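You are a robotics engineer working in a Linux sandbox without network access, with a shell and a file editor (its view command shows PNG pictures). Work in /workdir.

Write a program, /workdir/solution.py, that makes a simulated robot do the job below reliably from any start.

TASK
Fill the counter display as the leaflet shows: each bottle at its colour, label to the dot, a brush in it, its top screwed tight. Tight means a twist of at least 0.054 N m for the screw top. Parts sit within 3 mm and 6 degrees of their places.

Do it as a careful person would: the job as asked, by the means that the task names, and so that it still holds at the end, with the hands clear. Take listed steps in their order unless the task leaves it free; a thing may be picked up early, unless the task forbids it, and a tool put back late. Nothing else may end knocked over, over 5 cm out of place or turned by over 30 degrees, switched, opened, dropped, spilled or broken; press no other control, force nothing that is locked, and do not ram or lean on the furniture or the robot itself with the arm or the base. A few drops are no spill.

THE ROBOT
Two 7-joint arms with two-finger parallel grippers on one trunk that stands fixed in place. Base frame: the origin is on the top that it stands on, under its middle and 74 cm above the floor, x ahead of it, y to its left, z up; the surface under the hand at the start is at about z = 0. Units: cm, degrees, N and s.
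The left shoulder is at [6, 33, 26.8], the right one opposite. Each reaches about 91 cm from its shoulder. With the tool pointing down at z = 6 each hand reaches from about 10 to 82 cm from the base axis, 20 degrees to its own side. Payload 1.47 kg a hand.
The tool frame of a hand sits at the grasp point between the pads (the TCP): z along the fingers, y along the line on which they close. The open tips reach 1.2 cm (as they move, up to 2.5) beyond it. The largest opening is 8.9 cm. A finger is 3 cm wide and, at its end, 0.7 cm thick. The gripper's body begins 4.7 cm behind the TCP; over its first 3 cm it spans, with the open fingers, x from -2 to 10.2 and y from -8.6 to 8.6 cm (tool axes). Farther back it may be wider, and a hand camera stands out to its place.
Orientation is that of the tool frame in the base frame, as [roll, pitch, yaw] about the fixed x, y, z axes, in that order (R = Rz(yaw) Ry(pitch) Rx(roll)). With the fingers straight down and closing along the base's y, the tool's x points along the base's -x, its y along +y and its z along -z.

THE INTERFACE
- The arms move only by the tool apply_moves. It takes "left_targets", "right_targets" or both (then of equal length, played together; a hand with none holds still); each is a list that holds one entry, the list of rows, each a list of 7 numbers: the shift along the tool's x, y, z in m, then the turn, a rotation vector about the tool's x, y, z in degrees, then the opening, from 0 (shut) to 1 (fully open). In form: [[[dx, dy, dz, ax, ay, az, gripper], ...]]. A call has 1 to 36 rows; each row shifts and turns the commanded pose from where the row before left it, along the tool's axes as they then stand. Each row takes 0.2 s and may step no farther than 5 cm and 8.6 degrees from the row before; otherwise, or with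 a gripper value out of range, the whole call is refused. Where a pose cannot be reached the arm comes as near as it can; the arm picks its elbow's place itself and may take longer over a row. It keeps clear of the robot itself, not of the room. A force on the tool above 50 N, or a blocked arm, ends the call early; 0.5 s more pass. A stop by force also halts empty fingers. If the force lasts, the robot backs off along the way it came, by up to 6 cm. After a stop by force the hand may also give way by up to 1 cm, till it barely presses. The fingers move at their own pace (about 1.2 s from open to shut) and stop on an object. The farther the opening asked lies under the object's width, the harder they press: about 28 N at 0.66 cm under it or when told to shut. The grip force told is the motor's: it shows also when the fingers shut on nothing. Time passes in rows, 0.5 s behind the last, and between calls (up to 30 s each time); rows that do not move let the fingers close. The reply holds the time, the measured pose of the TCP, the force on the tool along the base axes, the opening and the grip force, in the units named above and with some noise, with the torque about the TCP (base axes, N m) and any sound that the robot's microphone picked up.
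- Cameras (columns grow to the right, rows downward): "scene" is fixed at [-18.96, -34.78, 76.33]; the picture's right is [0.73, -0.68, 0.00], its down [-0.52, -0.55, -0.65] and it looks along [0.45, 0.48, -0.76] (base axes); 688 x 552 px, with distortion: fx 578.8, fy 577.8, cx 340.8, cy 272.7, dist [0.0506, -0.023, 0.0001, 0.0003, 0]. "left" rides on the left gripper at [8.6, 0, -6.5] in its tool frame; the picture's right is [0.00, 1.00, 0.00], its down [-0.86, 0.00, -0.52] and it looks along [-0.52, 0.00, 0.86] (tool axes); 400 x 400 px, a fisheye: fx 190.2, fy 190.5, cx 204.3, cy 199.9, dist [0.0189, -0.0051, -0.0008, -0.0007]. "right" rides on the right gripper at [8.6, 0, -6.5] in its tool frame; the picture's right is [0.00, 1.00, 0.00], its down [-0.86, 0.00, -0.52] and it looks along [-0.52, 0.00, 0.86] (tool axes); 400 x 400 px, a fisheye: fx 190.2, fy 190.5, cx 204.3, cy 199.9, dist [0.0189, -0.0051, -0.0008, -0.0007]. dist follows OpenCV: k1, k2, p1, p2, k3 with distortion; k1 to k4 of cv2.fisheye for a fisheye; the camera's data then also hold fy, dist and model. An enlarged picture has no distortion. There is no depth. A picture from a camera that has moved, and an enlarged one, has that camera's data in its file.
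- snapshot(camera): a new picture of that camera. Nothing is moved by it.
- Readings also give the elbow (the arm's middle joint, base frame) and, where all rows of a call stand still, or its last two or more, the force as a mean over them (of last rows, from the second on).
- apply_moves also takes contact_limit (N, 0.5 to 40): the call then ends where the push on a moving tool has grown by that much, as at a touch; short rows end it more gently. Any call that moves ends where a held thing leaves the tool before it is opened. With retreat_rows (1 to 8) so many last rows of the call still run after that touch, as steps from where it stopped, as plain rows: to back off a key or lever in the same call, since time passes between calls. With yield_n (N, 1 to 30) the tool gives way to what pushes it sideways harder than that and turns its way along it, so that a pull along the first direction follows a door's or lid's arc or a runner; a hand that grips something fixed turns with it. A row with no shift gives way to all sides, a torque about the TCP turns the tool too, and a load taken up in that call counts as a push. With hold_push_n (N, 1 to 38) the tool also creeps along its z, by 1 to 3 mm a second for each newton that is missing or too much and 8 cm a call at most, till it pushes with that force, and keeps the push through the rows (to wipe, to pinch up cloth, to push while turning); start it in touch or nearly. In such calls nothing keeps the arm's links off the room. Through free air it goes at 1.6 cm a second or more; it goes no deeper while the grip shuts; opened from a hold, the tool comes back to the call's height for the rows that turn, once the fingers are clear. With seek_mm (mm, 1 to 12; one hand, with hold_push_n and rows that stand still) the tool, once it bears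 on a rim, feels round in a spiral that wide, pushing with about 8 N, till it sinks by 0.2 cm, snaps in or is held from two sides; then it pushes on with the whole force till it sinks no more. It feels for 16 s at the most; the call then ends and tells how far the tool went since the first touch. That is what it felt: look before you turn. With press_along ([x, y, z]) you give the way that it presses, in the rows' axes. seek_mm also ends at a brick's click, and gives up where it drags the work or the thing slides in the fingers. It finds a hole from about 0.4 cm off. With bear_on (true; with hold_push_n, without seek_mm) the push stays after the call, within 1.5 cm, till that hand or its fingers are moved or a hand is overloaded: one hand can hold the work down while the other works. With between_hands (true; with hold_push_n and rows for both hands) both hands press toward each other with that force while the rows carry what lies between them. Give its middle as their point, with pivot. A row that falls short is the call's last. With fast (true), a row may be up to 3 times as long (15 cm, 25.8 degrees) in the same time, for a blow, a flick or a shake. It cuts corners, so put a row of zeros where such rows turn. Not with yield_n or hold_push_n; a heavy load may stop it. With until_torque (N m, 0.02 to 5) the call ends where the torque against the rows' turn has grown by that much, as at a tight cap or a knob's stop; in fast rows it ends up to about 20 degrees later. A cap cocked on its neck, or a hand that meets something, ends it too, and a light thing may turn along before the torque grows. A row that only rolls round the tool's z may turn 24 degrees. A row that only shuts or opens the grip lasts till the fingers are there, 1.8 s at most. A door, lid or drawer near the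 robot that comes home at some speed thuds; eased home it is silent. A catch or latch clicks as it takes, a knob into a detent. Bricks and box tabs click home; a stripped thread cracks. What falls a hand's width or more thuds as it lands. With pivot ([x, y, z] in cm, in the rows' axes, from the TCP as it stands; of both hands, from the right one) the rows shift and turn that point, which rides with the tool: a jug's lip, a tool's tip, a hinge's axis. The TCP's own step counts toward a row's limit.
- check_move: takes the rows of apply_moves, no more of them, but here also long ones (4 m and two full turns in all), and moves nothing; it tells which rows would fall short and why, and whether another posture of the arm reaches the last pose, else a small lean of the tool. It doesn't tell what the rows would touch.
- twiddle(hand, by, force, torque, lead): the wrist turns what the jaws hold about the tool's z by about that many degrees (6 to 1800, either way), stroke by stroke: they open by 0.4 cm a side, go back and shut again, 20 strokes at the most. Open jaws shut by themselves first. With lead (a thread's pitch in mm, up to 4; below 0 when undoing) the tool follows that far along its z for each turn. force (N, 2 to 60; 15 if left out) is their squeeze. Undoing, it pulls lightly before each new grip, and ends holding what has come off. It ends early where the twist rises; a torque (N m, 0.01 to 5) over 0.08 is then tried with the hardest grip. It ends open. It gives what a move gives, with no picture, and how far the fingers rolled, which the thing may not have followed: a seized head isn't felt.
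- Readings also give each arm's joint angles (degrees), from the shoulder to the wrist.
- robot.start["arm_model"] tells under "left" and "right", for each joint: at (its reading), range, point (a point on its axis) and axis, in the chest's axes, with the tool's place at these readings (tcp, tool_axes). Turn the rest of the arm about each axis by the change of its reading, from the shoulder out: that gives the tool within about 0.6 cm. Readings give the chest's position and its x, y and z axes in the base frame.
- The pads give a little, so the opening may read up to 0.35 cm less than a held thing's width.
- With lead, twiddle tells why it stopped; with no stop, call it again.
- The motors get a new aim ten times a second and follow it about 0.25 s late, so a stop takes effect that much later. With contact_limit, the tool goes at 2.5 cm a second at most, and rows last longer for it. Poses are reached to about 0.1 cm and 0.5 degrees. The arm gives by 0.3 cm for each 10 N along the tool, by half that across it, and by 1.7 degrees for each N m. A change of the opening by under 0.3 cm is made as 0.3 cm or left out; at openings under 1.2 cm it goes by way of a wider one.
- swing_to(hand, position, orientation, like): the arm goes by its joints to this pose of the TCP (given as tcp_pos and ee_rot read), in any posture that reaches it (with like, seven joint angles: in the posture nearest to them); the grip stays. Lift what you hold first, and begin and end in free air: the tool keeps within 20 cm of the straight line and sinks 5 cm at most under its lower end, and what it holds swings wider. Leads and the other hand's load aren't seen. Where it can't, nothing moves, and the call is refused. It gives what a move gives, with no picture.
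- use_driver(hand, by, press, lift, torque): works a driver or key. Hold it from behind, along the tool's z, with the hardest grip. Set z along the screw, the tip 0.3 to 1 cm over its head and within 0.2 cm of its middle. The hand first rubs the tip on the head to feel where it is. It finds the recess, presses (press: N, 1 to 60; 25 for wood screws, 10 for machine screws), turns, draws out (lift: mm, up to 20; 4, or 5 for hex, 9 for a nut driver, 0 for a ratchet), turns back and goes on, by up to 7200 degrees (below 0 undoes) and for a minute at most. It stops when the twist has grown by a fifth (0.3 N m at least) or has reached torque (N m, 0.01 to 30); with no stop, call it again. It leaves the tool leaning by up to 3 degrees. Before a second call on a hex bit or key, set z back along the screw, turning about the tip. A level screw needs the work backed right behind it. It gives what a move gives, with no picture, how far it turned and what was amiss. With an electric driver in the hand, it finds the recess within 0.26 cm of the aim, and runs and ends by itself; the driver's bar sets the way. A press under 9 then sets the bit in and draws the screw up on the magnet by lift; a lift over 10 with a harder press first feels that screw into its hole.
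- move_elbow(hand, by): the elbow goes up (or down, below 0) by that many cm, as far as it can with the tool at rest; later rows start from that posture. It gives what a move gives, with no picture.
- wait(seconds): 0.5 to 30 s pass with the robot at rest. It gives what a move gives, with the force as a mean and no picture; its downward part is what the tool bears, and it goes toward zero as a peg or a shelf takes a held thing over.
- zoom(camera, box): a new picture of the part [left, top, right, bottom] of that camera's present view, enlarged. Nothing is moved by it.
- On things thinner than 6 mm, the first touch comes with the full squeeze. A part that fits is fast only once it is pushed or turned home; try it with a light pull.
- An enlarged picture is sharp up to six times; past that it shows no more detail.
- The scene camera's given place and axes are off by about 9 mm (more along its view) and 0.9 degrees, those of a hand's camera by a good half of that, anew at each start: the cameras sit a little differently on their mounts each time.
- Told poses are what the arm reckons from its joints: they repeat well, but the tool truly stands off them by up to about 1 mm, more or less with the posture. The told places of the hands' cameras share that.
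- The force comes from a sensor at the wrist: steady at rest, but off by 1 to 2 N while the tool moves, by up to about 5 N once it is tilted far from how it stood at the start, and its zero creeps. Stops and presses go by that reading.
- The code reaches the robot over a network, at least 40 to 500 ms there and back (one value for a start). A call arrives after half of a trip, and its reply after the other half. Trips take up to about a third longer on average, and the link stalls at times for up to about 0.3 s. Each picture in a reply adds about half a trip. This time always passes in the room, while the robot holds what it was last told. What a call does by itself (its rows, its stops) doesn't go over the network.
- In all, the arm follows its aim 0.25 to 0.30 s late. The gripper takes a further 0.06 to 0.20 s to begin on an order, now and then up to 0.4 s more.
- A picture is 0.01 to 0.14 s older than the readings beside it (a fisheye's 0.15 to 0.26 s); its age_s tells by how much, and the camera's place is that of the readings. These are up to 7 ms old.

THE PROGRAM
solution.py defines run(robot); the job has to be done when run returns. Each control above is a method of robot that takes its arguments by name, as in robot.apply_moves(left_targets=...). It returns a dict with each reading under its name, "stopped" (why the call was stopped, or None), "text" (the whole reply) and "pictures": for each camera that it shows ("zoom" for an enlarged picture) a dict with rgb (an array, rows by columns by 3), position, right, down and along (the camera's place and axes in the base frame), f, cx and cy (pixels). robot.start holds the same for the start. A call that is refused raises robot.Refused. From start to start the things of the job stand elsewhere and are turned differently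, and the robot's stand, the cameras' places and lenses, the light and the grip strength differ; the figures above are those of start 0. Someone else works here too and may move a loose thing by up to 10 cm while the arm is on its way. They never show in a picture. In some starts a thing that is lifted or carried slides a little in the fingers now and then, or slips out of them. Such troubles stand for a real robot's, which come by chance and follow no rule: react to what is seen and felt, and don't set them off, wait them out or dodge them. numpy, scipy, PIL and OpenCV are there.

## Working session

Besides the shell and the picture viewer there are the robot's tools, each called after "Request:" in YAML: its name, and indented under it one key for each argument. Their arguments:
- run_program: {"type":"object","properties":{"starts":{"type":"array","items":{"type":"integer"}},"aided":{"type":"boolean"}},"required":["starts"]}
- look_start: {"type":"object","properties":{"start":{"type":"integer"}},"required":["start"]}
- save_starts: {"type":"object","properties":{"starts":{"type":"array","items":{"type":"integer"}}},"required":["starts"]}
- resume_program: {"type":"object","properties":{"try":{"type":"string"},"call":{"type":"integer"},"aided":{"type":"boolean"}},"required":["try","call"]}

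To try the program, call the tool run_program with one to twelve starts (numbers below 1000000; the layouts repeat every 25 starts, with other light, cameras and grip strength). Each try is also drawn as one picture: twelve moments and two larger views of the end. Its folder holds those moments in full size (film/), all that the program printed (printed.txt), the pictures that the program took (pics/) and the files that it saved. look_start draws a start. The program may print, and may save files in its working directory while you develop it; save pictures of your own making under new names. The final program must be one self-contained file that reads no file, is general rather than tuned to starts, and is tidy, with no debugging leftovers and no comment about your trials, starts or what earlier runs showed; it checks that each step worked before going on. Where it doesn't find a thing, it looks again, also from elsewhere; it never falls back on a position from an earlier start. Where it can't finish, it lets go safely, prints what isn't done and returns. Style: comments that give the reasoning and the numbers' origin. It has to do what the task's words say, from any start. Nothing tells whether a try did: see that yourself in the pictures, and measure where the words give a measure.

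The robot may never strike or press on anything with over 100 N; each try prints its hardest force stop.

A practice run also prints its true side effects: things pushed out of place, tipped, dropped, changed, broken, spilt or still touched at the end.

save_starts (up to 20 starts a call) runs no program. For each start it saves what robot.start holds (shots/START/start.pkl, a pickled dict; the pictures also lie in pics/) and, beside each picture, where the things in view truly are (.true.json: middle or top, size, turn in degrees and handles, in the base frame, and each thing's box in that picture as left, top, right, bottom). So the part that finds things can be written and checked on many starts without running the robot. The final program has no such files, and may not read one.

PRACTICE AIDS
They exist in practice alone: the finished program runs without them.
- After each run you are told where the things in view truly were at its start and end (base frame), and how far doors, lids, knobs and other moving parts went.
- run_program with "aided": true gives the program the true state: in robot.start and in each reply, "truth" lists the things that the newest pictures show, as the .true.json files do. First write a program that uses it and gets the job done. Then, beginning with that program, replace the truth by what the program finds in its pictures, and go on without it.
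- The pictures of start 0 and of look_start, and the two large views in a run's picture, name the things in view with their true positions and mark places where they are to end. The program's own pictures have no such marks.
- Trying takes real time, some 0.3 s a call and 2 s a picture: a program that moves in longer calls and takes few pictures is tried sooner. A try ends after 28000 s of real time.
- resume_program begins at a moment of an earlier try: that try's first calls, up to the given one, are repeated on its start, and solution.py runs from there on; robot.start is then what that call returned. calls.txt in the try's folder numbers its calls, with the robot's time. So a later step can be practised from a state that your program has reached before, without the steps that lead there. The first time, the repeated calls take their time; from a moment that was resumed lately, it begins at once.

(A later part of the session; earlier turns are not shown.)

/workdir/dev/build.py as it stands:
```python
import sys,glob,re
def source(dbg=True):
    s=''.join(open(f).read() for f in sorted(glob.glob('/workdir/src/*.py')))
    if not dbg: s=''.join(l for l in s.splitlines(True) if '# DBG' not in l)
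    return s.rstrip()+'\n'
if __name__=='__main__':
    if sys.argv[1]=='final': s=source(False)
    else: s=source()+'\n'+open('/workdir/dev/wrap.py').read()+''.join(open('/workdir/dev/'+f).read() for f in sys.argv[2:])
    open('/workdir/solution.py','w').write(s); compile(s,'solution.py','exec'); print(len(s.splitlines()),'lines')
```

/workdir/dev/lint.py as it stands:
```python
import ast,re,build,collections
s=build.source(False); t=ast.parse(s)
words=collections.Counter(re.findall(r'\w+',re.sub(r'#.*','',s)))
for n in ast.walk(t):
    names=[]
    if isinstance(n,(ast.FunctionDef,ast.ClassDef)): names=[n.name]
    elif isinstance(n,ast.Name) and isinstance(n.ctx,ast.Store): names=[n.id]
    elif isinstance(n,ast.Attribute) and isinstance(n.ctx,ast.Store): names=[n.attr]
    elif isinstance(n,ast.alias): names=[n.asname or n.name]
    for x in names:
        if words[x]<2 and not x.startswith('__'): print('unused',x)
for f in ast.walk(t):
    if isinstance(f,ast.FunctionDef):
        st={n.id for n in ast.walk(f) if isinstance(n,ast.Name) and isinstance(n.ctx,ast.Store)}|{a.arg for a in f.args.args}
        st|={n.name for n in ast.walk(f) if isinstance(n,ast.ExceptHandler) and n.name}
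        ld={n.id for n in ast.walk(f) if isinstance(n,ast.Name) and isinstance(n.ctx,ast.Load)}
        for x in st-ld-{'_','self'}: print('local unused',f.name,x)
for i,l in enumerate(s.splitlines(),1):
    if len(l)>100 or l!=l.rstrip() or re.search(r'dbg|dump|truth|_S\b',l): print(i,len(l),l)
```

```bash
cd /workdir; sed -n 350,440p src/85_work.py; cat src/90_job.py
```

```text
        raise Trouble("the card doesn't go down into the slot")


class Wrist:
    """Turns a hand about a top that it holds from above."""

    def __init__(self, hand, obstacles, grasp):
        self.hand, self.obstacles = hand, obstacles
        self.down = -UP @ grasp.R   # the top's axis in the tool frame
        self.height = hand.aim.p[2]
        self.angle = 0.0    # where the hand stands, from where it took hold
        self.turned = 0.0   # how far it has turned the top

    def twist(self):
        return float(self.hand.reading("ft_torque")[2])

    def stroke(self, by, rise=0.0):
        return [self.hand.aim.raised(rise) @ Pose(R=turn(angle * self.down))
                for angle in np.linspace(0, by, 2 + int(abs(by) // 120))[0 if rise else 1:]]

    def room(self, way, known=0.0):
        room = max(self.obstacles.free_roll(self.hand.posture, way), known)
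        while room > 0 and not self.hand.reaches(*self.stroke(way * room)):
            room -= 15 * (1 + room // 90)
        return max(room, 0)

    def roll(self, by, rise=0.0, angle=None, **how):
        """Only rows that roll about the tool's own axis may be longer than usual."""
        start = self.hand.pose
        try:
            angle = angle or (23.5 if self.down[2] > 0.999 else 8.0)
            return self.hand.move(*self.stroke(by, rise), angle=angle, **how)
        finally:
            self.angle += by + wrap(rotvec(start.R.T @ self.hand.pose.R) @ self.down - by)

    def go_back(self, by):
        """Open and roll back. Each stroke's push takes the hand a little lower than the top."""
        self.hand.grip(TOP_WIDTH + LET_GO["top"])
        self.roll(-by, self.height - LEAD * self.turned / 360 - self.hand.aim.p[2], rest=4)

    def screw(self):
        """Turn the top stroke by stroke, at last by small steps. Tells if the twist got TIGHT."""
        self.roll(0, rest=4)
        slack, begin, end = self.twist(), 0.0, self.room(1)
        twists = None   # those read after each small step, once a stroke has met resistance
        for _ in range(80):
            if self.turned > FREE_THREAD + 300 or len(twists or []) > 11:
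                break
            if end - self.angle < 10:
                end, room = self.angle, self.room(-1, self.angle - begin)
                if room < 25:
                    break
                self.go_back(room)
                slack, begin = self.twist(), self.angle
                dbg("  back", room, slack, self.hand.reading("wrist_force"), self.hand.pose.p[2] - self.height)  # DBG
                self.hand.grip(TOP_WIDTH - 0.8)
            before = self.angle
            try:
                if twists is None:
                    # A light push follows the thread. The arm runs on for a quarter of a
                    # second after a stop, so it turns slowly.
                    if self.roll(min(end - self.angle, 165), angle=5.0, rest=0, until_torque=0.05,
                                 hold_push_n=3, press_along=self.down.tolist()):
                        twists = [0.0]
                    continue
                self.roll(4.0, rest=3)
            finally:
                self.turned += self.angle - before
            twists.append(self.twist() - slack)
            if np.mean(twists[-2:]) > TIGHT:
                dbg("screw tight", self.turned, np.array(twists))  # DBG
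                # The twist has turned the bottle to the end of its play in the pocket.
                self.roll(-4.0)
                return True
            if len(twists) > 5 and max(twists[-3:]) < SNUG:
                dbg("screw false alarm", self.turned, np.array(twists))  # DBG
                twists = None
        dbg("screw fails", self.turned, np.array(twists or []))  # DBG
        return False
# ======================================================================================
# Finding the things, at first and again
# ======================================================================================

# The leaflet's steps in their order, and how many things each of them takes.
STEPS = {"bottle": 6, "brush": 6, "top": 6, "card": 1}


class Finder:
    def __init__(self, room, mover, eyes):
        self.room, self.mover, self.eyes = room, mover, eyes

    def lacks(self, *kinds):
        return any(len(self.room.all(kind)) < STEPS[kind] for kind in kinds)

    def look_round(self):
        """Find the display, learn the cameras on it, and map the table on both sides."""
        room, eyes = self.room, self.eyes
        for hand in room.hands:
            hand.move(hand.aim.raised(max(33 - hand.aim.p[2], 0)), rest=0)
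            eyes.add(hand.snapshot())
        display = eyes.find_display()
        for hand in sorted(room.hands, key=self.mover.cost_of):
            display = eyes.learn_camera(hand, display)
            side = np.sign(hand.arm.shoulder[1])
            for x, y in ((46, 8), (46, 32), (42, 54), (22, 38)):
                eyes.overview(x, display.p[1] + side * y, hands=[hand])
            eyes.overview(12, side * 14, hands=[hand])
        room.things = [Thing("display", display)]
        table = TableMap(eyes.survey)
        self.find_blocks(table)
        room.furniture.carve(eyes.survey, room.things)
        self.find_small_things(table)
        room.furniture.carve(eyes.survey, room.things)

    def find_blocks(self, table, kinds=("rack", "rest"), near=None):
        """Find the rack with its brushes and the rest with its card, or note that they moved."""
        for kind in kinds:
            known = self.room.all(kind)
            others = [thing for thing in self.room.things
                      if thing not in known and thing.base not in known]
            pose = table.find_block(kind, others, near, 15)
            if pose is not None and known:
                if abs(wrap(pose.yaw - known[0].pose.yaw)) > 90:
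                    pose = pose @ upright((0, 0, 0), 180)
                self.room.shift(known[0], pose)
            elif pose is not None:
                block = Thing(kind, pose)
                rider, seats = ("brush", RACK_HOLES) if kind == "rack" else ("card", [CARD_SEAT])
                self.room.things += [block] + [Thing(rider, pose @ Pose(p), block) for p in seats]

    def find_at(self, spot, reach=2.0):
        """Look closely at a spot. Tells if a thing was there that wasn't known."""
        thing = self.eyes.examine(spot, reach)
        if thing is None or not self.lacks(thing.kind) or any(
                norm(thing.middle - other.middle) < 1.5 for other in self.room.things):
            return False
        dbg("found", thing.kind, thing.middle, thing.pose.R[2, 2], truth_of(thing.kind, thing.middle))  # DBG
        self.room.things.append(thing)
        return True

    def find_small_things(self, table, near=None, most_misses=8):
        spots = table.spots(self.room.things)
        dbg("spots", np.array([score for score, _ in spots[:18]]))  # DBG
        for _, spot in spots:
            if not self.lacks("bottle", "brush", "top") or most_misses == 0:
                break
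            is_near = near is None or norm((spot - near)[:2]) < 16
            if is_near and all(norm((thing.middle - spot)[:2]) > 2.2 for thing in self.room.things):
                most_misses -= not self.find_at(spot)

    def find_on_blocks(self, near=None):
        """What has dropped may lie on the display or the rack, where the map doesn't show it."""
        spots = [block.middle + x * block.pose.R[:, 0]
                 for kind, xs in (("display", (-12, -4, 4, 12)), ("rack", (-2, 2)))
                 for block in self.room.all(kind) for x in xs]
        for spot in spots:
            if self.lacks("bottle", "brush", "top") and (near is None or norm(spot - near) < 25):
                self.find_at(spot, 6.0)

    def map_again(self, near=None):
        """A new map, about a place or of the whole table."""
        self.eyes.survey = []
        if near is None:
            middle = self.room.all("display")[0].middle[1]
            places = [(x, middle + y) for y in range(-42, 43, 21) for x in (14, 30, 46)]
        else:
            x, y = np.clip(near[0], 14, 36), near[1]
            places = [(x - 6, y - 14), (x + 10, y - 10), (x, y), (x + 10, y + 10), (x - 6, y + 14)]
        for x, y in places:
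            self.eyes.overview(x, y)
        self.room.furniture.carve(self.eyes.survey, self.room.things)
        return TableMap(self.eyes.survey)

    def search_table(self):
        table = self.map_again()
        self.find_blocks(table, [kind for kind in ("rack", "rest") if not self.room.all(kind)])
        self.find_small_things(table, most_misses=4)
        self.find_on_blocks()
        self.find_small_things(table, most_misses=12)

    def find_again(self, thing, near):
        """A thing may have been moved by 10 cm, or have dropped from the hand."""
        if thing.kind == "display":
            self.room.shift(thing, self.eyes.find_display(thing.pose))
            return
        if thing.kind == "card":
            self.map_again(near)
            self.eyes.examine_card(thing, near)
            if thing.is_fallen_card:
                return
        if thing.base is not None and thing.home is None:
            block, before = thing.base, thing.base.pose
            thing.has_stayed = self.eyes.is_in_seat(thing)
            if thing.has_stayed:
                return
            self.find_blocks(self.map_again(block.middle), [block.kind], block.pose.p)
            if before.gap(block.pose)[0] > 0.5 or thing.kind == "card":
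                return
        self.room.things.remove(thing)
        if not self.find_at(near, 4.0):
            self.find_small_things(self.map_again(near), near, most_misses=3)
            self.find_on_blocks(near)
        again = self.room.things[-1]
        if again.kind == thing.kind and norm(again.middle - thing.middle) < 0.5:
            again.has_stayed, again.troubles = True, thing.troubles


# ======================================================================================
# The job
# ======================================================================================

class Job:
    def __init__(self, robot):
        self.link = Link(robot)
        self.room = Room([Hand(self.link, side) for side in ("left", "right")])
        self.mover = Mover(self.room)
        self.eyes = Eyes(self.room, self.mover)
        self.finder = Finder(self.room, self.mover, self.eyes)
        self.worker = Worker(self.room, self.mover, self.eyes)

    def done(self, kind):
        return [thing for thing in self.room.all(kind)
                if thing.home is not None and (kind != "top" or thing.is_tight)]

    def pocket_for(self, thing):
        """A bottle goes by its colour; brushes and tops go into the next open bottle."""
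        others = self.room.all(thing.kind)
        free = sorted(set(range(len(POCKETS))) - {other.home for other in others})
        if thing.kind != "bottle":
            if _S.get("few"): free = [k for k in free if k in {b.home for b in self.room.all("bottle")}]  # DBG
            return free[0]
        loose = [bottle for bottle in others if bottle.home is None]
        dots = vec(*[np.median(self.eyes.dot_colours[k], axis=0) for k in free])
        _, best = linear_sum_assignment(norm(vec(*[b.colour for b in loose])[:, None] - dots))
        return free[best[loose.index(thing)]]

    def bring(self, thing):
        """One move of a thing: into the display if that can be done, else to a free place."""
        k = self.pocket_for(thing)
        hand = next((hand for hand in self.room.hands if hand.load is thing), None)
        if hand is None and thing.is_fallen_card:
            return self.take_up(thing)
        if hand is None:
            self.eyes.study(thing)
            planner = Planner(self.room, self.mover, thing, seat_of(thing.kind, k))
            plan = planner.best_take()
            # A push is for what has no grasp even at a second look, or has failed five times.
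            is_stuck = thing.troubles > 0 if plan is None else thing.troubles % 6 == 5
            sweep = is_stuck and thing.base is None and planner.best_sweep()
            if sweep:
                dbg("SWEEP", thing.kind, thing.middle, sweep[0].side, sweep[2].p, sweep[3].p)  # DBG
                return self.worker.sweep(thing, *sweep)
            if plan is None:    # more pictures may show more room, or the thing as it really is
                self.finder.map_again(thing.middle)
                raise Missing(thing, thing.middle)
            hand, posture, grasp = plan
            dbg("TAKE", thing.kind, k, thing.middle, hand.side, "lean", np.degrees(np.arccos(-grasp.R[2, 2] * 0.9999999)), posture.round())  # DBG
            self.worker.take(thing, hand, posture, grasp)
            if hand.load is None:
                return None
        planner = Planner(self.room, self.mover, thing, seat_of(thing.kind, k))
        plans = list(itertools.product(LIMITS, planner.goals()))
        # What didn't get home may sit askew in the fingers; it is better taken anew.
        for limit, goal in sorted(plans, key=lambda plan: hand.has_missed and plan[1] == "home"):
            plan = planner.best_put(hand, hand.hold.inverse(), goal, limit + 0.4)
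            if plan: dbg("PUT", goal, limit, plan[1].p, plan[0].round())  # DBG
            if plan and goal == "home":
                return self.worker.insert(hand, *plan, k)
            if plan:
                return self.worker.set_down(hand, *plan)
        plan = thing.kind == "card" and planner.best_hand_over(hand)
        if plan:
            dbg("HAND OVER", plan[0].round(), plan[1].p, plan[2].round())  # DBG
            return self.worker.hand_over(hand, *plan)
        self.put_back(hand)
        raise Trouble(f"there is no way on for the {thing.kind}")

    def take_up(self, card):
        """A fallen card is pinched where an edge is raised; else an edge is raised first."""
        planner = Planner(self.room, self.mover, card, SLOT)
        plan = planner.best_scoop()
        if plan:
            dbg("SCOOP", plan[0].side, plan[1].round(), plan[2], plan[4].p, "pitch", np.degrees(np.arcsin(-plan[3][1].R[2, 2])), "steeper", (card.pose @ plan[4]).gap(plan[3][1])[1])  # DBG
            return self.worker.scoop(card, *plan)
        plan = planner.best_drag()
        if plan:
            dbg("DRAG", plan[0].side, plan[1].round(), plan[2].p, plan[3].p, plan[2].R[2, 2])  # DBG
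            return self.worker.drag(card, *plan)
        raise Missing(card, card.middle)

    def put_back(self, hand):
        """Set a load down where it was taken from."""
        planner, place = Planner(self.room, self.mover, hand.load, None), hand.load.pose
        _, posture = planner.reach_to_put(hand, hand.hold.inverse(), place, "back")
        if posture is None:
            raise Trouble(f"there is no way back for the {hand.load.kind}")
        self.worker.set_down(hand, posture, place)

    def tighten(self, top):
        plan = Planner(self.room, self.mover, top, seat_of("top", top.home)).best_screwing()
        if plan is None:
            raise Trouble("no hand can turn a top")
        dbg("TIGHTEN", plan[0].side, plan[1].round(), np.degrees(np.arcsin(plan[3].R[0, 2])))  # DBG
        self.worker.tighten(top, *plan)

    def next_thing(self, kind):
        """What a hand holds; else the nearest thing, leaving those that gave trouble for last."""
        here = (self.mover.working or self.room.hands[0]).pose.p
        held = [hand.load for hand in self.room.hands if hand.load is not None]
        waiting = held or [thing for thing in self.room.all(kind) if thing not in self.done(kind)]
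        return min(waiting, default=None, key=lambda thing: (
            thing.troubles, thing.home is None, norm(thing.middle - here)))

    def step(self, kind):
        """One of the leaflet's steps. After any trouble it looks again and plans anew."""
        missing, searches, troubles = None, 0, 0
        for _ in range(70):
            thing, count = self.next_thing(kind), len(self.done(kind))
            if count == STEPS[kind]:
                return
            if troubles > 12 or (thing is None and searches > 2):
                break
            try:
                if missing is not None:
                    missing, lost = None, missing
                    self.finder.find_again(lost.thing, lost.near)
                elif thing is None or (self.finder.lacks(kind) and searches == 0):
                    searches += 1
                    self.finder.search_table()
                elif thing.home is not None:
                    self.tighten(thing)
                else:
                    self.bring(thing)
            except SETBACKS as trouble:
                if not isinstance(trouble, Trouble): dbg("GLITCH", _tb.format_exc())  # DBG
                dbg("TROUBLE", trouble); dump(self, "trouble")  # DBG
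                missing = trouble if isinstance(trouble, Missing) else None
                troubles += 1
                if thing is not None:
                    thing.troubles += 1
            if len(self.done(kind)) > count:
                dbg("DONE", kind, count + 1, truth_of(kind, thing.middle))  # DBG
                searches = troubles = 0
                for hand in self.room.hands:
                    hand.failed_postures = []
        raise Trouble(f"a {kind} can't be found or brought to its place")

    def do(self):
        for tries_left in (2, 1, 0):
            try:
                self.finder.look_round()
                break
            except SETBACKS:
                dbg("TROUBLE", _sys.exc_info()[1])  # DBG
                self.eyes.forget()
                if not tries_left:
                    raise
        dump(self, "seen")  # DBG
        for kind in STEPS:
            self.step(kind)

    def withdraw(self):
        """Set down what is still held, and take both arms up and away from the table."""
        for hand in self.room.hands:
            with contextlib.suppress(*SETBACKS):
                if hand.load is not None:
                    self.put_back(hand)
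        for hand in sorted(self.room.hands, key=self.mover.cost_of):
            with contextlib.suppress(*SETBACKS):
                self.mover.park(hand, vec(60, 0, 0))


def run(robot):
    job = Job(robot)
    try:
        job.do()
        print("The display is filled.")
    except SETBACKS as trouble:
        left = [f"{count - len(job.done(kind))} x {kind}" for kind, count in STEPS.items()
                if len(job.done(kind)) < count]
        print(f"Not done: {', '.join(left)}, as {trouble}.")
    job.withdraw()
```

```bash
cd /workdir; grep -E "screw|TIGHTEN|TROUBLE|DONE top" runs/057_start341/printed.txt | cut -c1-200; tail -5 runs/057_start341/printed.txt | cut -c1-400; echo; grep -hE "screw (tight|fails)" runs/057_*/printed.txt | awk '{print $4}' | sort -n | tr '\n' ' '
```

```text
The display is filled.
```

```bash
cd /workdir; cat dev/tr.sh; ls runs/057_start341 | head; W=200 dev/tr.sh 57 341 | grep -E "screw|TIGHTEN|TROUBLE|DONE top"; for s in 337 338 339 340 341 342 343 344 345 346 347 348; do W=200 dev/tr.sh 57 $s | grep -E "screw (tight|fails)" | awk '{printf "%s ", $4}'; echo; done
```

```text
#!/bin/bash
# tr.sh RUN START [from_time] [to_time] [exclude regex]
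f=$(ls -d /workdir/runs/$(printf %03d $1)_start$2)/trace.txt
awk -v a=${3:-0} -v b=${4:-999999} '($1+0>=a && $1+0<=b) || $1!~/^[0-9]/' $f | grep -v "every row is in reach\|${5:-recognise}" | sed 's/  */ /g; s/\[ /[/g; s/\. / /g; s/\.\]/]/g; s/ \]/]/g' | awk '{k=$2 $3 $4 $5 $6} k!=p && k!=pp && k!=ppp {print} {ppp=pp; pp=p; p=k}' | cut -c1-${W:-150}
calls.txt
film
film.png
log.pkl
pics
printed.txt
solution.py
state_seen_299.pkl
state_trouble_1260.pkl
state_trouble_449.pkl
449 TROUBLE a bottle isn't where it was
1071 TIGHTEN right [165 -80 -38 168 -37 105 1] -15.0
1113 screw false alarm 109.9 [0 0.03 0.05 0.03 0.04 0.01 0 0.01]
1148 screw false alarm 306.45 [0 0.01 0.02 0.01 0.02 0.02]
1190 screw false alarm 478.75 [0 0.05 0.04 0.05 0.04 0.01 0.03 0.01 0.01 0.02]
1217 screw false alarm 598.65 [0 0.02 0.02 0.02 0.02 0.03 0.02 0.02 0.02]
1254 screw fails 706.53 [0 0.03 0.02 0.03 0.03 0.03 0.04 0.03 0.03 0.01 0.02 0.04]
1261 TROUBLE a top doesn't get tight
1371 TIGHTEN left [86 15 -0 109 0 56 123] 0.0
1480 screw tight 724.0 [0 0.05 0.06 0.07 0.12]
1488 DONE top 1 (array([7.18, 18.94, -6.2]), 16.0, 90)
1580 TIGHTEN left [81 15 0 109 -0 56 87] 0.0
1679 screw tight 718.79 [0 0.05 0.09 0.08]
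1686 DONE top 2 (array([0.04, -0.03, -0.5]), -31.0, 0)
1728 TIGHTEN left [75 16 -0 108 0 56 112] 0.0
1798 screw tight 719.4 [0 0.06 0.09 0.08]
1806 DONE top 3 (array([-0.05, 0.01, -0.5]), -18.0, 0)
1940 TIGHTEN left [70 17 -0 106 0 57 47] 0.0
2011 screw tight 720.4 [0 0.04 0.05 0.08 0.09]
2019 DONE top 4 (array([-4.98, -0.59, -0.5]), -18.0, 0)
2104 TIGHTEN left [65 20 0 102 -0 58 42] 0.0
2172 screw tight 717.3 [0 0.06 0.08 0.08]
2180 DONE top 5 (array([-9.94, -1.21, -0.5]), -18.0, 0)
2180 TIGHTEN left [73 7 8 127 43 39 -95] 30.0
2211 screw tight 20.95 [0 0.03 0.11 0.24]
2219 DONE top 6 (array([9.95, 1.12, -0.5]), -31.0, 0)
2298 REPORT screw top (-0.0 0.1 z6.7 y-38 t0) (-0.1 0.1 z6.7 y-25 t0)
718.5 718.7 714.7 715.9 724.6 721.1 
719.2 718.0 715.6 717.3 720.6 717.3 
712.3 725.5 723.5 714.5 727.0 718.0 
715.7 715.7 715.7 719.4 715.9 717.8 
706.53 724.0 718.79 719.4 720.4 717.3 20.95 
721.5 716.9 718.3 717.2 721.5 721.6 
720.6 714.9 718.5 724.1 717.49 717.3 
720.0 715.8 722.5 716.9 719.7 719.3 
720.3 718.0 717.9 718.7 718.9 718.5 
721.3 717.2 718.4 721.4 718.9 724.4 
716.9 716.69 718.6 716.9 716.7 726.8 
720.7 719.4 716.4 719.4 719.3 716.6 
```

```bash
cd /workdir/dev; python3 build.py final; python3 lint.py; cd ..; wc solution.py; sed -n 1,520p solution.py
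```

```text
3053 lines
unused run
  3053  17776 148154 solution.py
"""Fill the counter display: six bottles, their brushes, their tops, then the header card.

Units are cm, degrees, N and N m, in the base frame unless a name says otherwise.
"""

import contextlib
import copy
import heapq
import itertools
import warnings
from functools import cached_property

import cv2
import numpy as np
from scipy import ndimage
from scipy.optimize import least_squares, linear_sum_assignment
from scipy.spatial.transform import Rotation

# With the fingers level, roll and yaw aren't unique; any pair that is given will do.
warnings.filterwarnings("ignore", "Gimbal lock")


class Trouble(Exception):
    """A step didn't go as planned; the job looks again and makes a new plan."""


class Refusal(Trouble):
    """The robot won't move as it is asked to; nothing has been touched."""


class Missing(Trouble):
    """A thing isn't where it was; it is likely to be near a place."""

    def __init__(self, thing, near):
        super().__init__(f"a {thing.kind} isn't where it was")
        self.thing, self.near = thing, near


# A fit may break down on a picture that doesn't show what it should; that is a trouble too.
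SETBACKS = (Trouble, ValueError, IndexError, cv2.error)


# ======================================================================================
# Geometry
# ======================================================================================

UP = np.array([0.0, 0.0, 1.0])


def vec(*numbers):
    return np.array(numbers, float)


def norm(v):
    return np.linalg.norm(v, axis=-1)


def unit(v):
    return v / np.maximum(norm(v), 1e-9)[..., None]


def wrap(degrees):
    return (degrees + 180.0) % 360.0 - 180.0


def heading(v):
    return float(np.degrees(np.arctan2(v[1], v[0])))


def level(yaw):
    """The level unit vector with this heading."""
    return vec(np.cos(np.radians(yaw)), np.sin(np.radians(yaw)), 0.0)


def rot(axis, degrees):
    """The turn about the x, y or z axis; an array of angles gives an array of matrices."""
    a = np.radians(degrees)
    k = "xyz".index(axis)
    i, j = (k + 1) % 3, (k + 2) % 3
    R = np.zeros(np.shape(a) + (3, 3))
    R[..., k, k] = 1.0
    R[..., i, i] = R[..., j, j] = np.cos(a)
    R[..., j, i] = np.sin(a)
    R[..., i, j] = -np.sin(a)
    return R


def turn(rotvec):
    return Rotation.from_rotvec(rotvec, degrees=True).as_matrix()


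def rotvec(R):
    return Rotation.from_matrix(R).as_rotvec(degrees=True)


def tool_down(yaw, tilt=0.0, roll=0.0):
    """Fingers down, the camera's side toward the heading yaw.

    A positive tilt leans the tool about its closing line so that the camera rises.
    """
    return rot("z", yaw) @ np.diag([1.0, -1.0, -1.0]) @ rot("y", tilt) @ rot("x", roll)


class Pose:
    """A frame: its place p and its axes, the columns of R."""

    def __init__(self, p=(0, 0, 0), R=None):
        self.p = np.array(p, float)
        self.R = np.eye(3) if R is None else np.array(R, float)

    def __matmul__(self, other):
        return Pose(self.at(other.p), self.R @ other.R)

    def inverse(self):
        return Pose(-self.p @ self.R, self.R.T)

    def at(self, points):
        return np.asarray(points, float) @ self.R.T + self.p

    def local(self, points):
        return (np.asarray(points, float) - self.p) @ self.R

    def shifted(self, by):
        return Pose(self.p + by, self.R)

    def raised(self, by):
        return self.shifted(UP * by)

    def toward(self, other, share):
        return Pose(self.p + share * (other.p - self.p),
                    self.R @ turn(share * rotvec(self.R.T @ other.R)))

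    def gap(self, other):
        """The distance and the angle to another pose."""
        return float(norm(other.p - self.p)), float(norm(rotvec(self.R.T @ other.R)))

    @property
    def yaw(self):
        return heading(self.R[:, 0])

    @property
    def is_upright(self):
        return self.R[2, 2] > 0.9

    @property
    def is_inverted(self):
        return self.R[2, 2] < -0.9


def upright(p, yaw=0.0):
    return Pose(p, rot("z", yaw))


def along_path(poses, step=2.5, angle=12.0):
    """The poses with others filled in, so that no step is longer than given."""
    out = [poses[0]]
    for a, b in zip(poses, poses[1:]):
        distance, turned = a.gap(b)
        n = int(max(1, np.ceil(distance / step), np.ceil(turned / angle)))
        out += [a.toward(b, (i + 1) / n) for i in range(n)]
    return out


def grid(*axes):
    """All points with these x, y and z values, indexed in that order."""
    return np.stack(np.meshgrid(*axes, indexing="ij"), axis=-1).astype(float)


def box_corners(size):
    return grid(*[(-side / 2, side / 2) for side in size]).reshape(-1, 3)


class Solids:
    """Boxes as (pose, size, rounding); the rounding of their upright edges makes cylinders."""

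    def __init__(self, boxes):
        self.axes = np.hstack([pose.R for pose, _, _ in boxes])
        self.offset = np.hstack([pose.p @ pose.R for pose, _, _ in boxes])
        self.half = np.array([size for _, size, _ in boxes], float) / 2
        self.rounding = np.array([rounding for _, _, rounding in boxes], float)

    def distance(self, points):
        """From each point to the nearest box; negative inside one."""
        local = points @ self.axes - self.offset
        d = np.abs(local.reshape(points.shape[:-1] + self.half.shape)) - self.half
        dx, dy, dz = d[..., 0] + self.rounding, d[..., 1] + self.rounding, d[..., 2]
        side = (np.sqrt(np.maximum(dx, 0) ** 2 + np.maximum(dy, 0) ** 2)
                + np.minimum(np.maximum(dx, dy), 0) - self.rounding)
        return (np.sqrt(np.maximum(side, 0) ** 2 + np.maximum(dz, 0) ** 2)
                + np.minimum(np.maximum(side, dz), 0)).min(axis=-1)


# ======================================================================================
# The things of the job. Their sizes were measured in enlarged pictures.
# ======================================================================================

# Each thing's frame has its origin under its middle and z along its upright axis. A
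# bottle's label and the card's print face -y. The display's origin lies under the middle
# of its row of dots, which runs along x; the pockets and the slot lie behind it, at +y.
DISPLAY_TOP = 2.2
DOT_RADIUS = 0.9
DOTS = vec(*[(5.0 * (k - 2.5), 0.0, DISPLAY_TOP) for k in range(6)])
POCKETS = DOTS + (0.0, 3.2, -1.0)   # the middles of their floors
SLOT = vec(0.0, 7.42, 0.8)
RACK_TOP, REST_TOP = 5.0, 1.8
CARD_SEAT = vec(0.0, 0.0, 0.6)      # the floor of the rest's slot
RACK_HOLES = vec(*[(3.5 * i, 4.0 * j, 0.8) for i in (-1, 0, 1) for j in (-0.5, 0.5)])

BOTTLE_WIDTH, BOTTLE_DIAGONAL, BOTTLE_HEIGHT = 2.8, 3.55, 4.9
NECK_WIDTH, NECK_FROM = 1.3, 3.7
TOP_WIDTH, TOP_LENGTH = 1.9, 3.4
HEAD_WIDTH, BRUSH_LENGTH = 1.2, 5.2
CARD_LENGTH, CARD_THICKNESS, CARD_HEIGHT = 16.0, 0.2, 11.0
WIDTHS = {"bottle": BOTTLE_WIDTH, "top": TOP_WIDTH, "brush": HEAD_WIDTH, "card": CARD_THICKNESS}
LENGTHS = {"bottle": BOTTLE_HEIGHT, "top": TOP_LENGTH}
BLOCKS = ("display", "rack", "rest")

# Boxes as (middle, size, rounding of the upright edges).
SHAPES = {
    "display": [((0, 3.3, 1.1), (32, 10, DISPLAY_TOP), 0)],
    "rack": [((0, 0, 2.5), (11.5, 8, RACK_TOP), 0)],
    "rest": [((0, 0, 0.9), (18, 5, REST_TOP), 0)],
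    "card": [((0, 0, 5.5), (CARD_LENGTH, CARD_THICKNESS, CARD_HEIGHT), 0)],
    "bottle": [((0, 0, 1.85), (BOTTLE_WIDTH, BOTTLE_WIDTH, 3.7), 0.3),
               ((0, 0, 4.3), (1.4, 1.4, 1.2), 0.7)],
    "brush": [((0, 0, 4.7), (HEAD_WIDTH, HEAD_WIDTH, 1.0), 0.6),
              ((0, 0, 2.1), (0.4, 0.4, 4.2), 0.2)],
    "top": [((0, 0, 1.7), (TOP_WIDTH, TOP_WIDTH, TOP_LENGTH), 0.95)],
}

# Balls (x, y, z, radius) that cover a thing while it is carried.
LOAD_BALLS = {
    "card": [(x, 0, z, 1.0) for x in np.linspace(-7.3, 7.3, 7) for z in (0.8, 4, 7, 10.2)],
    "bottle": [(0, 0, 1.7, 2.3), (0, 0, 4.2, 0.9)],
    "brush": [(0, 0, z, 0.6) for z in (0.5, 2, 3.4, 4.7)],
    "top": [(0, 0, 1.0, 1.3), (0, 0, 2.4, 1.3)],
}


class Thing:
    def __init__(self, kind, pose, base=None):
        self.kind, self.pose = kind, pose
        self.base = base        # the rack, rest or display in which it sits
        self.home = None        # the number of its pocket, once it is in the display
        self.colour = None
        self.turned, self.is_tight = 0.0, False     # how far a top is screwed on
        self.troubles = 0
        self.has_stayed = False     # it seemed to be gone, but a better view found it in place
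        # How plainly each side shows its label or open end (see MARKS); NaN till it is seen.
        self.marks = np.full({"bottle": 4, "top": 2}.get(kind, 1), np.nan)

    @property
    def is_oriented(self):
        return self.marks[0] >= 1 or not np.isnan(self.marks[1:]).any()

    @property
    def is_fallen_card(self):
        return self.kind == "card" and self.pose.R[2, 2] < 0.99

    def boxes(self):
        return [(self.pose @ Pose(middle), size, rounding)
                for middle, size, rounding in SHAPES[self.kind]]

    @property
    def middle(self):
        return self.pose.at(SHAPES[self.kind][0][0])


# ======================================================================================
# Pictures
# ======================================================================================

# A hand camera's told place and axes (right, down, along) in the tool frame.
CAMERA_PLACE = vec(8.6, 0.0, -6.5)
CAMERA_AXES = rot("y", -31.13) @ rot("z", 90.0)

# The tints (see Picture.tint) of the green table and of grey under the room's light.
TABLE_TINT, GREY_TINT = vec(0.21, 0.06), vec(0.03, 0.15)


class Mount:
    """How a camera really sits on its hand: its place, and its turn from the told axes."""

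    def __init__(self):
        self.place, self.twist = CAMERA_PLACE.copy(), np.zeros(3)


class Picture:
    """A hand camera's picture, whole (a fisheye) or enlarged (a pinhole)."""

    def __init__(self, data, tool, mount):
        self.rgb, self.tool, self.mount = data["rgb"], tool, mount
        self.focal = vec(data["f"], data.get("fy", data["f"]))
        self.middle = vec(data["cx"], data["cy"])
        self.fisheye = data["dist"] if data.get("model") == "fisheye" else None
        u, _, vt = np.linalg.svd(vec(data["right"], data["down"], data["along"]).T)
        self.told_axes = u @ vt

    @property
    def camera(self):
        """The camera's pose. The told axes have more digits than the tool's reading."""
        tool_axes = self.told_axes @ CAMERA_AXES.T
        return Pose(self.tool.p + tool_axes @ self.mount.place,
                    self.told_axes @ turn(self.mount.twist))

    def pixels(self, v):
        """The pixels at which directions in the camera's frame appear."""
        if self.fisheye is None:
            return v[..., :2] / np.maximum(v[..., 2:], 1e-3) * self.focal + self.middle
        side = np.hypot(v[..., 0], v[..., 1]) + 1e-9
        angle = np.minimum(np.arctan2(side, v[..., 2]), 1.6)
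        bent = angle * np.polyval([*self.fisheye[::-1], 1.0], angle * angle)
        return v[..., :2] * (bent / side)[..., None] * self.focal + self.middle

    def project(self, points):
        return self.pixels(self.camera.local(points))

    def inside(self, pixels, border=1):
        size = vec(*self.rgb.shape[1::-1])
        return np.all((pixels >= border) & (pixels <= size - 1 - border), axis=-1)

    def read(self, image, pixels):
        """Interpolated values of an image of this picture's size; zero outside it."""
        flat = pixels.reshape(-1, 2).astype(np.float32)
        padded = np.resize(flat, (len(flat) // 1024 + 1, 1024, 2))   # remap takes no long rows
        values = cv2.remap(image, padded, None, cv2.INTER_LINEAR)
        values = values.reshape((-1,) + image.shape[2:])[:len(flat)]
        return values.reshape(pixels.shape[:-1] + image.shape[2:])

    def sample(self, image, points):
        return self.read(image, self.project(points))

    def cover(self, pose, size):
        """The pixels that a box covers, as far as it lies before the camera."""
        points = pose.at(grid(*[np.linspace(-0.5, 0.5, 7)] * 3).reshape(-1, 3) * size)
        points = points[self.camera.local(points)[:, 2] > 3]
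        mask = np.zeros(self.rgb.shape[:2], np.uint8)
        if len(points):
            cv2.fillConvexPoly(mask, cv2.convexHull(np.int32(self.project(points))), 1)
        return mask > 0

    @cached_property
    def logs(self):
        """Logarithms of the colours: their differences don't change with the light."""
        return np.log(cv2.GaussianBlur(self.rgb.astype(np.float32), (0, 0), 0.8) + 10)

    @cached_property
    def tint(self):
        """Per pixel, how green and how warm it is."""
        red, green, blue = cv2.split(self.logs)
        return np.dstack([green - (red + blue) / 2, red - blue])

    @cached_property
    def table(self):
        """The table's tint and brightness here; each picture has a colour cast of its own."""
        tint, bright = self.tint[::3, ::3], self.logs[::3, ::3, 1]
        like = (norm((tint - TABLE_TINT) / (0.1, 0.4)) < 1) & (bright > 3.8)
        if like.mean() < 0.02:
            return TABLE_TINT, float(np.median(bright))
        return np.median(tint[like], axis=0), float(np.median(bright[like]))

    def unlike(self, tint):
        """0 on a ground of this tint, in light or shade, and 1 on other colours or grey."""
        off = norm((self.tint - tint) / (0.2, 0.5))
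        return np.clip((off - 0.2) / 0.6, 0, 1).astype(np.float32)

    @cached_property
    def tinted(self):
        return self.unlike(self.table[0])

    @cached_property
    def apart(self):
        """As tinted, for whole pictures: a small green thing shows mainly by being dark."""
        bright, weight = self.logs[..., 1], self.bare + 1e-3
        around = cv2.GaussianBlur(bright * weight, (0, 0), 8) / cv2.GaussianBlur(weight, (0, 0), 8)
        return np.maximum(self.tinted, np.clip((np.abs(around - bright) - 0.15) / 0.35, 0, 1))

    @cached_property
    def bare(self):
        """1 where the table's tint is seen for certain; dark pixels have no sure tint."""
        bare = (self.tinted < 0.4) & (self.logs[..., 1] > 3.5)
        return cv2.morphologyEx(np.uint8(bare), cv2.MORPH_OPEN, np.ones((3, 3))).astype(np.float32)

    @cached_property
    def wood(self):
        """1 well inside the warm tint of wood; the margin drops the leaflet's small prints."""
        green, warm = cv2.split(np.float32(self.tint - self.table[0] + TABLE_TINT))
        wood = (warm > 0.45) & (green < 0.17) & (self.logs[..., 1] > 3.6)
        wood = cv2.morphologyEx(np.uint8(wood), cv2.MORPH_OPEN, np.ones((11, 11)))
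        return cv2.erode(wood, np.ones((5, 5))).astype(np.float32)

    @cached_property
    def white(self):
        """The weakest colour, as a share of the brightest white in the picture."""
        weakest = cv2.GaussianBlur(self.rgb.min(axis=2).astype(np.float32), (0, 0), 0.7)
        return weakest / max(np.percentile(weakest, 99.5), 1.0)


# ======================================================================================
# Fitting shapes to pictures: first a coarse search, then their outlines
# ======================================================================================

def circle(radius, z, count=24):
    a = np.linspace(0, 2 * np.pi, count, endpoint=False)
    return np.c_[radius * np.cos(a), radius * np.sin(a), np.full(count, z)]


def patch(middle, half, pitch, z):
    """A level square of points about a middle."""
    steps = pitch * np.arange(-round(half / pitch), round(half / pitch) + 1)
    return grid(middle[0] + steps, middle[1] + steps, [z])[:, :, 0]


def correlate(values, weights):
    return cv2.filter2D(values.astype(np.float32), -1, weights.astype(np.float32),
                        borderType=cv2.BORDER_CONSTANT)


def contrast(inside, outside):
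    """Weights that give the mean of one region less the mean of another."""
    return inside / inside.sum() - outside / outside.sum()


def within(local, middle, half):
    return np.all(np.abs(local[..., :2] - middle) <= half, axis=-1)


def best_place(points, scores, yaws, near=None, reach=None):
    """The best score and its pose, from scores(yaw) on a patch of points."""
    barred = 0.0 if near is None else 1e6 * (norm(points[..., :2] - near[:2]) > reach)
    best = (-np.inf, None)
    for yaw in yaws:
        score = scores(yaw) - barred
        i = np.unravel_index(score.argmax(), score.shape)
        if score[i] > best[0]:
            best = (float(score[i]), upright(points[i] * (1, 1, 0), yaw))
    return best


def outline(picture, points, count=64):
    """Points spread along the outline of a convex shape, and its normals in the picture."""
    pixels = picture.project(points)
    ring = cv2.convexHull(pixels.astype(np.float32), returnPoints=False)[:, 0]
    sides = np.roll(pixels[ring], -1, axis=0) - pixels[ring]
    ends = np.cumsum(norm(sides))
    places = (np.arange(count) + 0.5) / count * ends[-1]
    i = np.searchsorted(ends, places)
    share = ((ends[i] - places) / norm(sides[i]))[:, None]
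    return (share * points[ring[i]] + (1 - share) * points[np.roll(ring, -1)[i]],
            unit(sides[i, ::-1] * (1, -1)))


def adjusted(pose, change, about):
    """Shift along x and y; further numbers turn about z, shift along it, and turn about x, y."""
    x, y, yaw, z, roll, pitch = np.pad(change, (0, 6 - len(change)))
    turned = turn(np.degrees([roll, pitch, yaw]))
    return Pose(about + turned @ (pose.p - about) + (x, y, z), turned @ pose.R)


def fit_outline(views, points, pose, freedoms=3, reaches=(0.4, 0.25, 0.15, 0.1), counts=None):
    """Move a convex shape until its outline lies where each view's image falls off.

    views are pairs of a picture and an image of it that is high on the shape. Blur makes a
    shape look larger or smaller all round, so each view's outline may also grow.
    counts(picture, points, normals) may tell which parts of the outline are to be used.
    Gives the pose, the share of the outline that fits, and the growth.
    """
    for reach in reaches:
        about = pose.at(points.mean(axis=0))
        offsets = np.linspace(-reach, reach, 41)
        slopes, misses, strengths, whole = [], [], [], 0
        for index, (picture, image) in enumerate(views):
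            edge, normals = outline(picture, pose.at(points))
            scale = picture.focal[0] / picture.camera.local(about)[2]    # pixels to the cm
            pixels = picture.project(edge)
            probes = pixels[:, None] + normals[:, None] * (offsets * scale)[:, None]
            apron = normals[:, None] * max(1.5, 0.04 * scale)
            fall = picture.read(image, probes - apron) - picture.read(image, probes + apron)
            used = counts(picture, edge, normals) if counts else np.full(len(edge), True)
            seen, whole = used & picture.inside(probes, 3).all(axis=1), whole + used.sum()
            fall *= 1 - 0.3 * (offsets / reach) ** 2
            peak = np.maximum(fall - 0.7 * fall.max(axis=1, keepdims=True), 0) + 1e-9
            peak[np.abs(offsets - offsets[fall.argmax(axis=1), None]) > 0.08] = 0
            misses.append((peak @ offsets / peak.sum(axis=1))[seen])
            strengths.append(fall.max(axis=1)[seen])
            nudged = [adjusted(pose, change, about).at(pose.local(edge))
                      for change in 0.01 * np.eye(freedoms)]
            slope = [np.sum((picture.project(p) - pixels) * normals, axis=1) / (0.01 * scale)
                     for p in nudged]
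            growth = np.tile(np.arange(len(views)) == index, (len(edge), 1))
            slopes.append(np.c_[np.transpose(slope), growth][seen])
        slopes, misses, strengths = map(np.concatenate, (slopes, misses, strengths))
        sharp = strengths > 0.12
        if sharp.sum() < 12:
            return pose, 0.0, 0.0
        weights = sharp * np.minimum(strengths, 0.4) / 0.4
        damping = np.diag([0.05] * freedoms + [3.0] * len(views))
        left = misses * 0
        for _ in range(5):
            robust = weights / (1 + (left / (0.2 * reach)) ** 2)
            change = np.linalg.solve(slopes.T * robust @ slopes + damping,
                                     slopes.T @ (robust * misses))
            left = misses - slopes @ change
        pose = adjusted(pose, change[:freedoms], about)
    fitting = np.sum(sharp & (np.abs(left) < 0.6 * reach))
    return pose, fitting / max(len(sharp), 0.62 * whole), float(change[freedoms:].mean())


# ======================================================================================
# The arms' shape and reach
# ======================================================================================

# The joints' axes and the links' lengths of arm_model with all joints at zero. The left
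# arm is the mirror image of the right one.
JOINT_AXES = "zyzyzyz"
UPPER_ARM = vec(5.25, 0, 29.3)
FOREARM = vec(-7.75, 0, 34.25)
WRIST_TO_TCP = vec(-7.6, 0, 24.68)
TOOL_AT_ZERO = np.diag([-1.0, -1.0, 1.0])
FULL_OPENING = 8.88
```

```bash
cd /workdir; sed -n 520,720p solution.py; echo ......; sed -n '/^# The room/,$p' solution.py | head -5; grep -n "^# [A-Z].*" solution.py | grep -B0 -A0 -v "\.$" | head -0; grep -n -A1 "^# =====" solution.py | grep -v "====\|^--" | grep "# "
```

```text
FULL_OPENING = 8.88

# Balls (x, y, z, radius) that cover the links, read off side views of the arm. Links 1
# to 3 count from the shoulder, link 4 from the elbow, links 5 and 6 from the wrist.
LINK_BALLS = {
    1: [(0.9, 0, -7.5, 4.8), (-0.2, -0.4, 0.2, 5.8), (1.9, -2.1, -0.2, 3.8)],
    2: [(0, 8.5, 0, 4.7), (0, 8.5, 7, 4.3), (0, 4, 12, 4.7), (0, 0, 16, 4.6)],
    3: [(1, 1.5, 22, 4.5), (5.25, 5, 29.3, 4.3), (5.25, -1, 29.3, 4.3)],
    4: [(0, -7.5, 0, 4.4), (-4.5, -6, 5.5, 4.3), (-7.75, -1, 11, 4.4)],
    5: [(0, 0, -16, 4.0), (0, -2.5, -11, 3.8), (0, -6, -5.5, 3.2), (0, -5.5, 0, 3.8)],
    6: [(0, 0, 0, 3.9), (-7.6, 0, -0.8, 3.9), (-4, 0, 2.5, 3.9), (-7.6, 0, 5, 3.9)],
}
BALL_LINK = np.array([link for link, balls in LINK_BALLS.items() for _ in balls])
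BALLS = np.array([ball for balls in LINK_BALLS.values() for ball in balls], float)

# The robot keeps clear of itself as if its parts were thicker by a guard, which was
# measured with check_move. Most parts have the same one.
GUARD = 0.8

# Balls (x, y, z, radius, guard) for the gripper's body, its camera and the box on its back.
BODY_BALLS = np.array(
    [(0, y, -6.6, 2.5, 0.9) for y in (-3, 0, 3)] + [(0, y, -10, 3.2, 0.9) for y in (-2.2, 2.2)]
    + [(0, y, -14.5, 3.9, 0.3) for y in (-1, 1)]
    + [(9.3, 0, -8.1, 2.3, 0), (5.5, 0, -11.3, 1.2, 0), (-4.5, 0, -10, 2.3, 0)], float)
FINGER_BALLS = 28   # so many of hand_balls() belong to the fingers


def tip_reach(opening):
    """How far the tips stand beyond the TCP: they swing on links of 5.5 cm."""
    return np.sqrt(5.5 ** 2 - (opening / 2 - 0.85) ** 2) - 3.0


def hand_balls(opening):
    """Balls that cover the hand: pads (3.1 by 0.7 cm), the bars behind them, the links."""
    tip, y = tip_reach(opening), opening / 2
    finger = [(x, y + 0.35, tip - back, 0.36, GUARD)
              for x in (-1.2, 0, 1.2) for back in (0.36, 1.7, 3.2)]
    finger += [(0, y + 0.7, tip - 1.6, 0.8, 0.9), (0, y + 0.7, tip - 3.0, 0.8, 0.9),
               (0, y + 1.2, tip - 4.6, 1.5, 0.6), (0, y + 3.0, tip - 5.9, 1.0, 0.4),
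               (0, 5.0 + 0.62 * y, -3.6 - 0.7 * y, 1.0, 0.4)]
    finger = np.array(finger, float)
    return np.vstack([finger, finger * (1, -1, 1, 1, 1), BODY_BALLS])


def with_load(balls, kind, hold):
    """The hand's balls and those of a thing that it holds."""
    load = vec(*LOAD_BALLS[kind])
    return np.vstack([balls, np.c_[hold.at(load[:, :3]), load[:, 3], np.full(len(load), GUARD)]])


class Kinematics:
    """Forward and inverse kinematics of one arm, on arrays of postures in degrees."""

    def __init__(self, start, side):
        model = start["arm_model"][side]
        self.shoulder = vec(*start["chest position"]) + model["point"][0]
        self.range = np.array(model["range"], float)
        self.mirror = np.diag([1.0, -1.0 if side == "left" else 1.0, 1.0])

    def chain(self, q):
        """Each link's origin and axes, and the TCP, for a right arm at the origin."""
        R, origin, links = np.eye(3), np.zeros((len(q), 3)), []
        for joint, axis in enumerate(JOINT_AXES):
            if joint in (3, 4, 6):
                origin = origin + R @ {3: UPPER_ARM, 4: FOREARM, 6: WRIST_TO_TCP}[joint]
            R = R @ rot(axis, q[:, joint])
            links.append((origin, R))
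        return links

    def forward(self, q):
        """The TCP's places, the tool's axes and the middles of the links' balls."""
        links = self.chain(q)
        middles = [origin[:, None] + BALLS[BALL_LINK == link, :3] @ R.swapaxes(1, 2)
                   for link, (origin, R) in enumerate(links, start=1)]
        tcp, R = links[-1]
        return (tcp @ self.mirror + self.shoulder,
                self.mirror @ R @ TOOL_AT_ZERO @ self.mirror,
                np.concatenate(middles, axis=1) @ self.mirror + self.shoulder)

    def pose(self, q):
        p, R, _ = self.forward(q[None])
        return Pose(p[0], R[0])

    def follow(self, q, pose, rounds=3):
        """Where postures go for a pose nearby: the robot takes the least joint motion.

        Those that don't get there come back as NaN.
        """
        p = (pose.p - self.shoulder) @ self.mirror
        R7 = self.mirror @ pose.R @ self.mirror @ TOOL_AT_ZERO
        for _ in range(rounds):
            links = self.chain(q)
            tcp, R = links[-1]
            axes = np.stack([R[:, :, "xyz".index(axis)]
                             for axis, (_, R) in zip(JOINT_AXES, links)], axis=1)
            arms = tcp[:, None] - np.stack([origin for origin, _ in links], axis=1)
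            J = np.concatenate([np.cross(axes, arms), 30 * axes], axis=2)   # 30 cm a radian
            error = np.hstack([p - tcp, 15 * np.cross(R, R7[None], axis=1).sum(axis=2)])
            weights = np.linalg.solve(J.swapaxes(1, 2) @ J + 0.1 * np.eye(6), error[..., None])
            q = q + np.degrees(J @ weights)[..., 0]
        return np.where(norm(error)[:, None] < 0.3, q, np.nan)

    def inverse(self, pose):
        """Postures for a pose, always in the same order; NaN where one doesn't exist.

        The spare joint is spent on the side of the tool to which the wrist stands off.
        That fixes the wrist and so the elbow's angle; the forearm has to be square to
        the sixth axis, which leaves two swivels, each with two shoulder postures.
        """
        p = self.mirror @ (pose.p - self.shoulder)
        R7 = self.mirror @ pose.R @ self.mirror @ TOOL_AT_ZERO
        q7 = wrap(np.arange(0.0, 360.0, 6.0) - heading(-p @ R7))
        R6 = R7 @ rot("z", -q7)
        wrist = p - R6 @ WRIST_TO_TCP
        a, b = norm(UPPER_ARM), norm(FOREARM)
        with np.errstate(invalid="ignore"):
            q4 = np.degrees(np.arccos(UPPER_ARM @ FOREARM / (a * b))
                            + np.arccos((norm(wrist) ** 2 - a * a - b * b) / (2 * a * b)))
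            bend = rot("y", q4)
            line0 = unit(UPPER_ARM + bend @ FOREARM)
            across0 = np.cross([0.0, 1.0, 0.0], line0)
            line, axis6 = unit(wrist), R6[:, :, 1]
            lean = np.sum(line * axis6, axis=1)
            square = axis6 - lean[:, None] * line
            share = (-lean * np.sum(bend[:, :, 2] * line0, axis=1)
                     / (np.sum(bend[:, :, 2] * across0, axis=1) * norm(square)))[:, None]
            rest = np.sqrt(1 - share ** 2) * np.cross(unit(square), line)
        frame0 = np.stack([line0, across0, np.cross(line0, across0)], axis=1)
        postures = []
        for across in (share * unit(square) + rest, share * unit(square) - rest):
            R3 = np.stack([line, across, np.cross(line, across)], axis=2) @ frame0
            R56 = (R3 @ bend).swapaxes(1, 2) @ R6
            q5 = np.degrees(np.arctan2(-R56[:, 0, 1], R56[:, 1, 1]))
            q6 = wrap(np.degrees(np.arctan2(-R56[:, 2, 0], R56[:, 2, 2])) - 40) + 40
            for s in (1, -1):
                q1 = np.degrees(np.arctan2(s * R3[:, 1, 2], s * R3[:, 0, 2]))
                q2 = s * np.degrees(np.arccos(np.clip(R3[:, 2, 2], -1, 1)))
                q3 = np.degrees(np.arctan2(s * R3[:, 2, 1], -s * R3[:, 2, 0]))
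                postures.append(np.stack([q1, q2, q3, q4, q5, q6, q7], axis=1))
        return np.concatenate(postures)

    def slack(self, q):
        """Degrees left to the nearest joint limit; negative for a posture that is NaN."""
        left = np.minimum(q - self.range[:, 0], self.range[:, 1] - q)
        return np.nan_to_num(left, nan=-1.0).min(axis=-1)


# ======================================================================================
# Moving a hand and looking with it
# ======================================================================================

class Link:
    """The robot's controls, with its newest readings."""

    def __init__(self, robot):
        self.robot, self.readings = robot, robot.start

    def call(self, control, **arguments):
        try:
            reply = getattr(self.robot, control)(**arguments)
        except self.robot.Refused as refusal:
            raise Refusal(str(refusal)) from refusal
        if "left_tcp_pos" in reply:
            self.readings = reply
        return reply


class Hand:
    def __init__(self, link, side):
        self.link, self.side = link, side
        self.arm = Kinematics(link.readings, side)
        self.mount = Mount()
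        self.lens = link.readings["pictures"][side]
        self.aim = self.pose    # the commanded pose, from which rows count
        self.asked = min(self.opening, FULL_OPENING)
        self.load = None        # the thing that it holds
        self.hold = None        # that thing's pose in the tool frame
        self.width = 0.0        # and its width between the pads
        self.has_missed = False     # the load didn't go in with this hold
        self.failed_postures = []

    def reading(self, name):
        return np.array(self.link.readings[f"{self.side}_{name}"], float)

    @property
    def pose(self):
        turned = Rotation.from_euler("xyz", self.reading("ee_rot"), degrees=True)
        return Pose(self.reading("tcp_pos"), turned.as_matrix())

    @property
    def posture(self):
        return self.reading("joint angles")

    @property
    def opening(self):
        return float(self.reading("gripper_width"))

    @property
    def is_empty(self):
        """The fingers are told to shut 0.8 cm under the width; the pads give by half that."""
        return self.opening < self.asked + min(0.35, 0.4 * self.width)
......
# The room, and ways through it
# ======================================================================================

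# The robot's own fixed parts: the post with its plate, pole and head, and for each arm
# a flange, a column and the plugs behind it.
44-# Geometry
194-# The things of the job. Their sizes were measured in enlarged pictures.
270-# Pictures
400-# Fitting shapes to pictures: first a coarse search, then their outlines
510-# The arms' shape and reach
668-# Moving a hand and looking with it
814-# The room, and ways through it
1293-# Finding the display, and learning from its dots how the cameras sit
1368-# A map of the table from many whole pictures
1428-# Small things in enlarged pictures: what they are, where, and which way round
1633-# A card that has fallen: a white rectangle at any lean, with its print near the top edge
1686-# Looking: where to hold a camera, and what its pictures add to the room
1953-# Choosing a hand, a grasp and a place
2364-# Taking and putting
2767-# Finding the things, at first and again
2893-# The job
```

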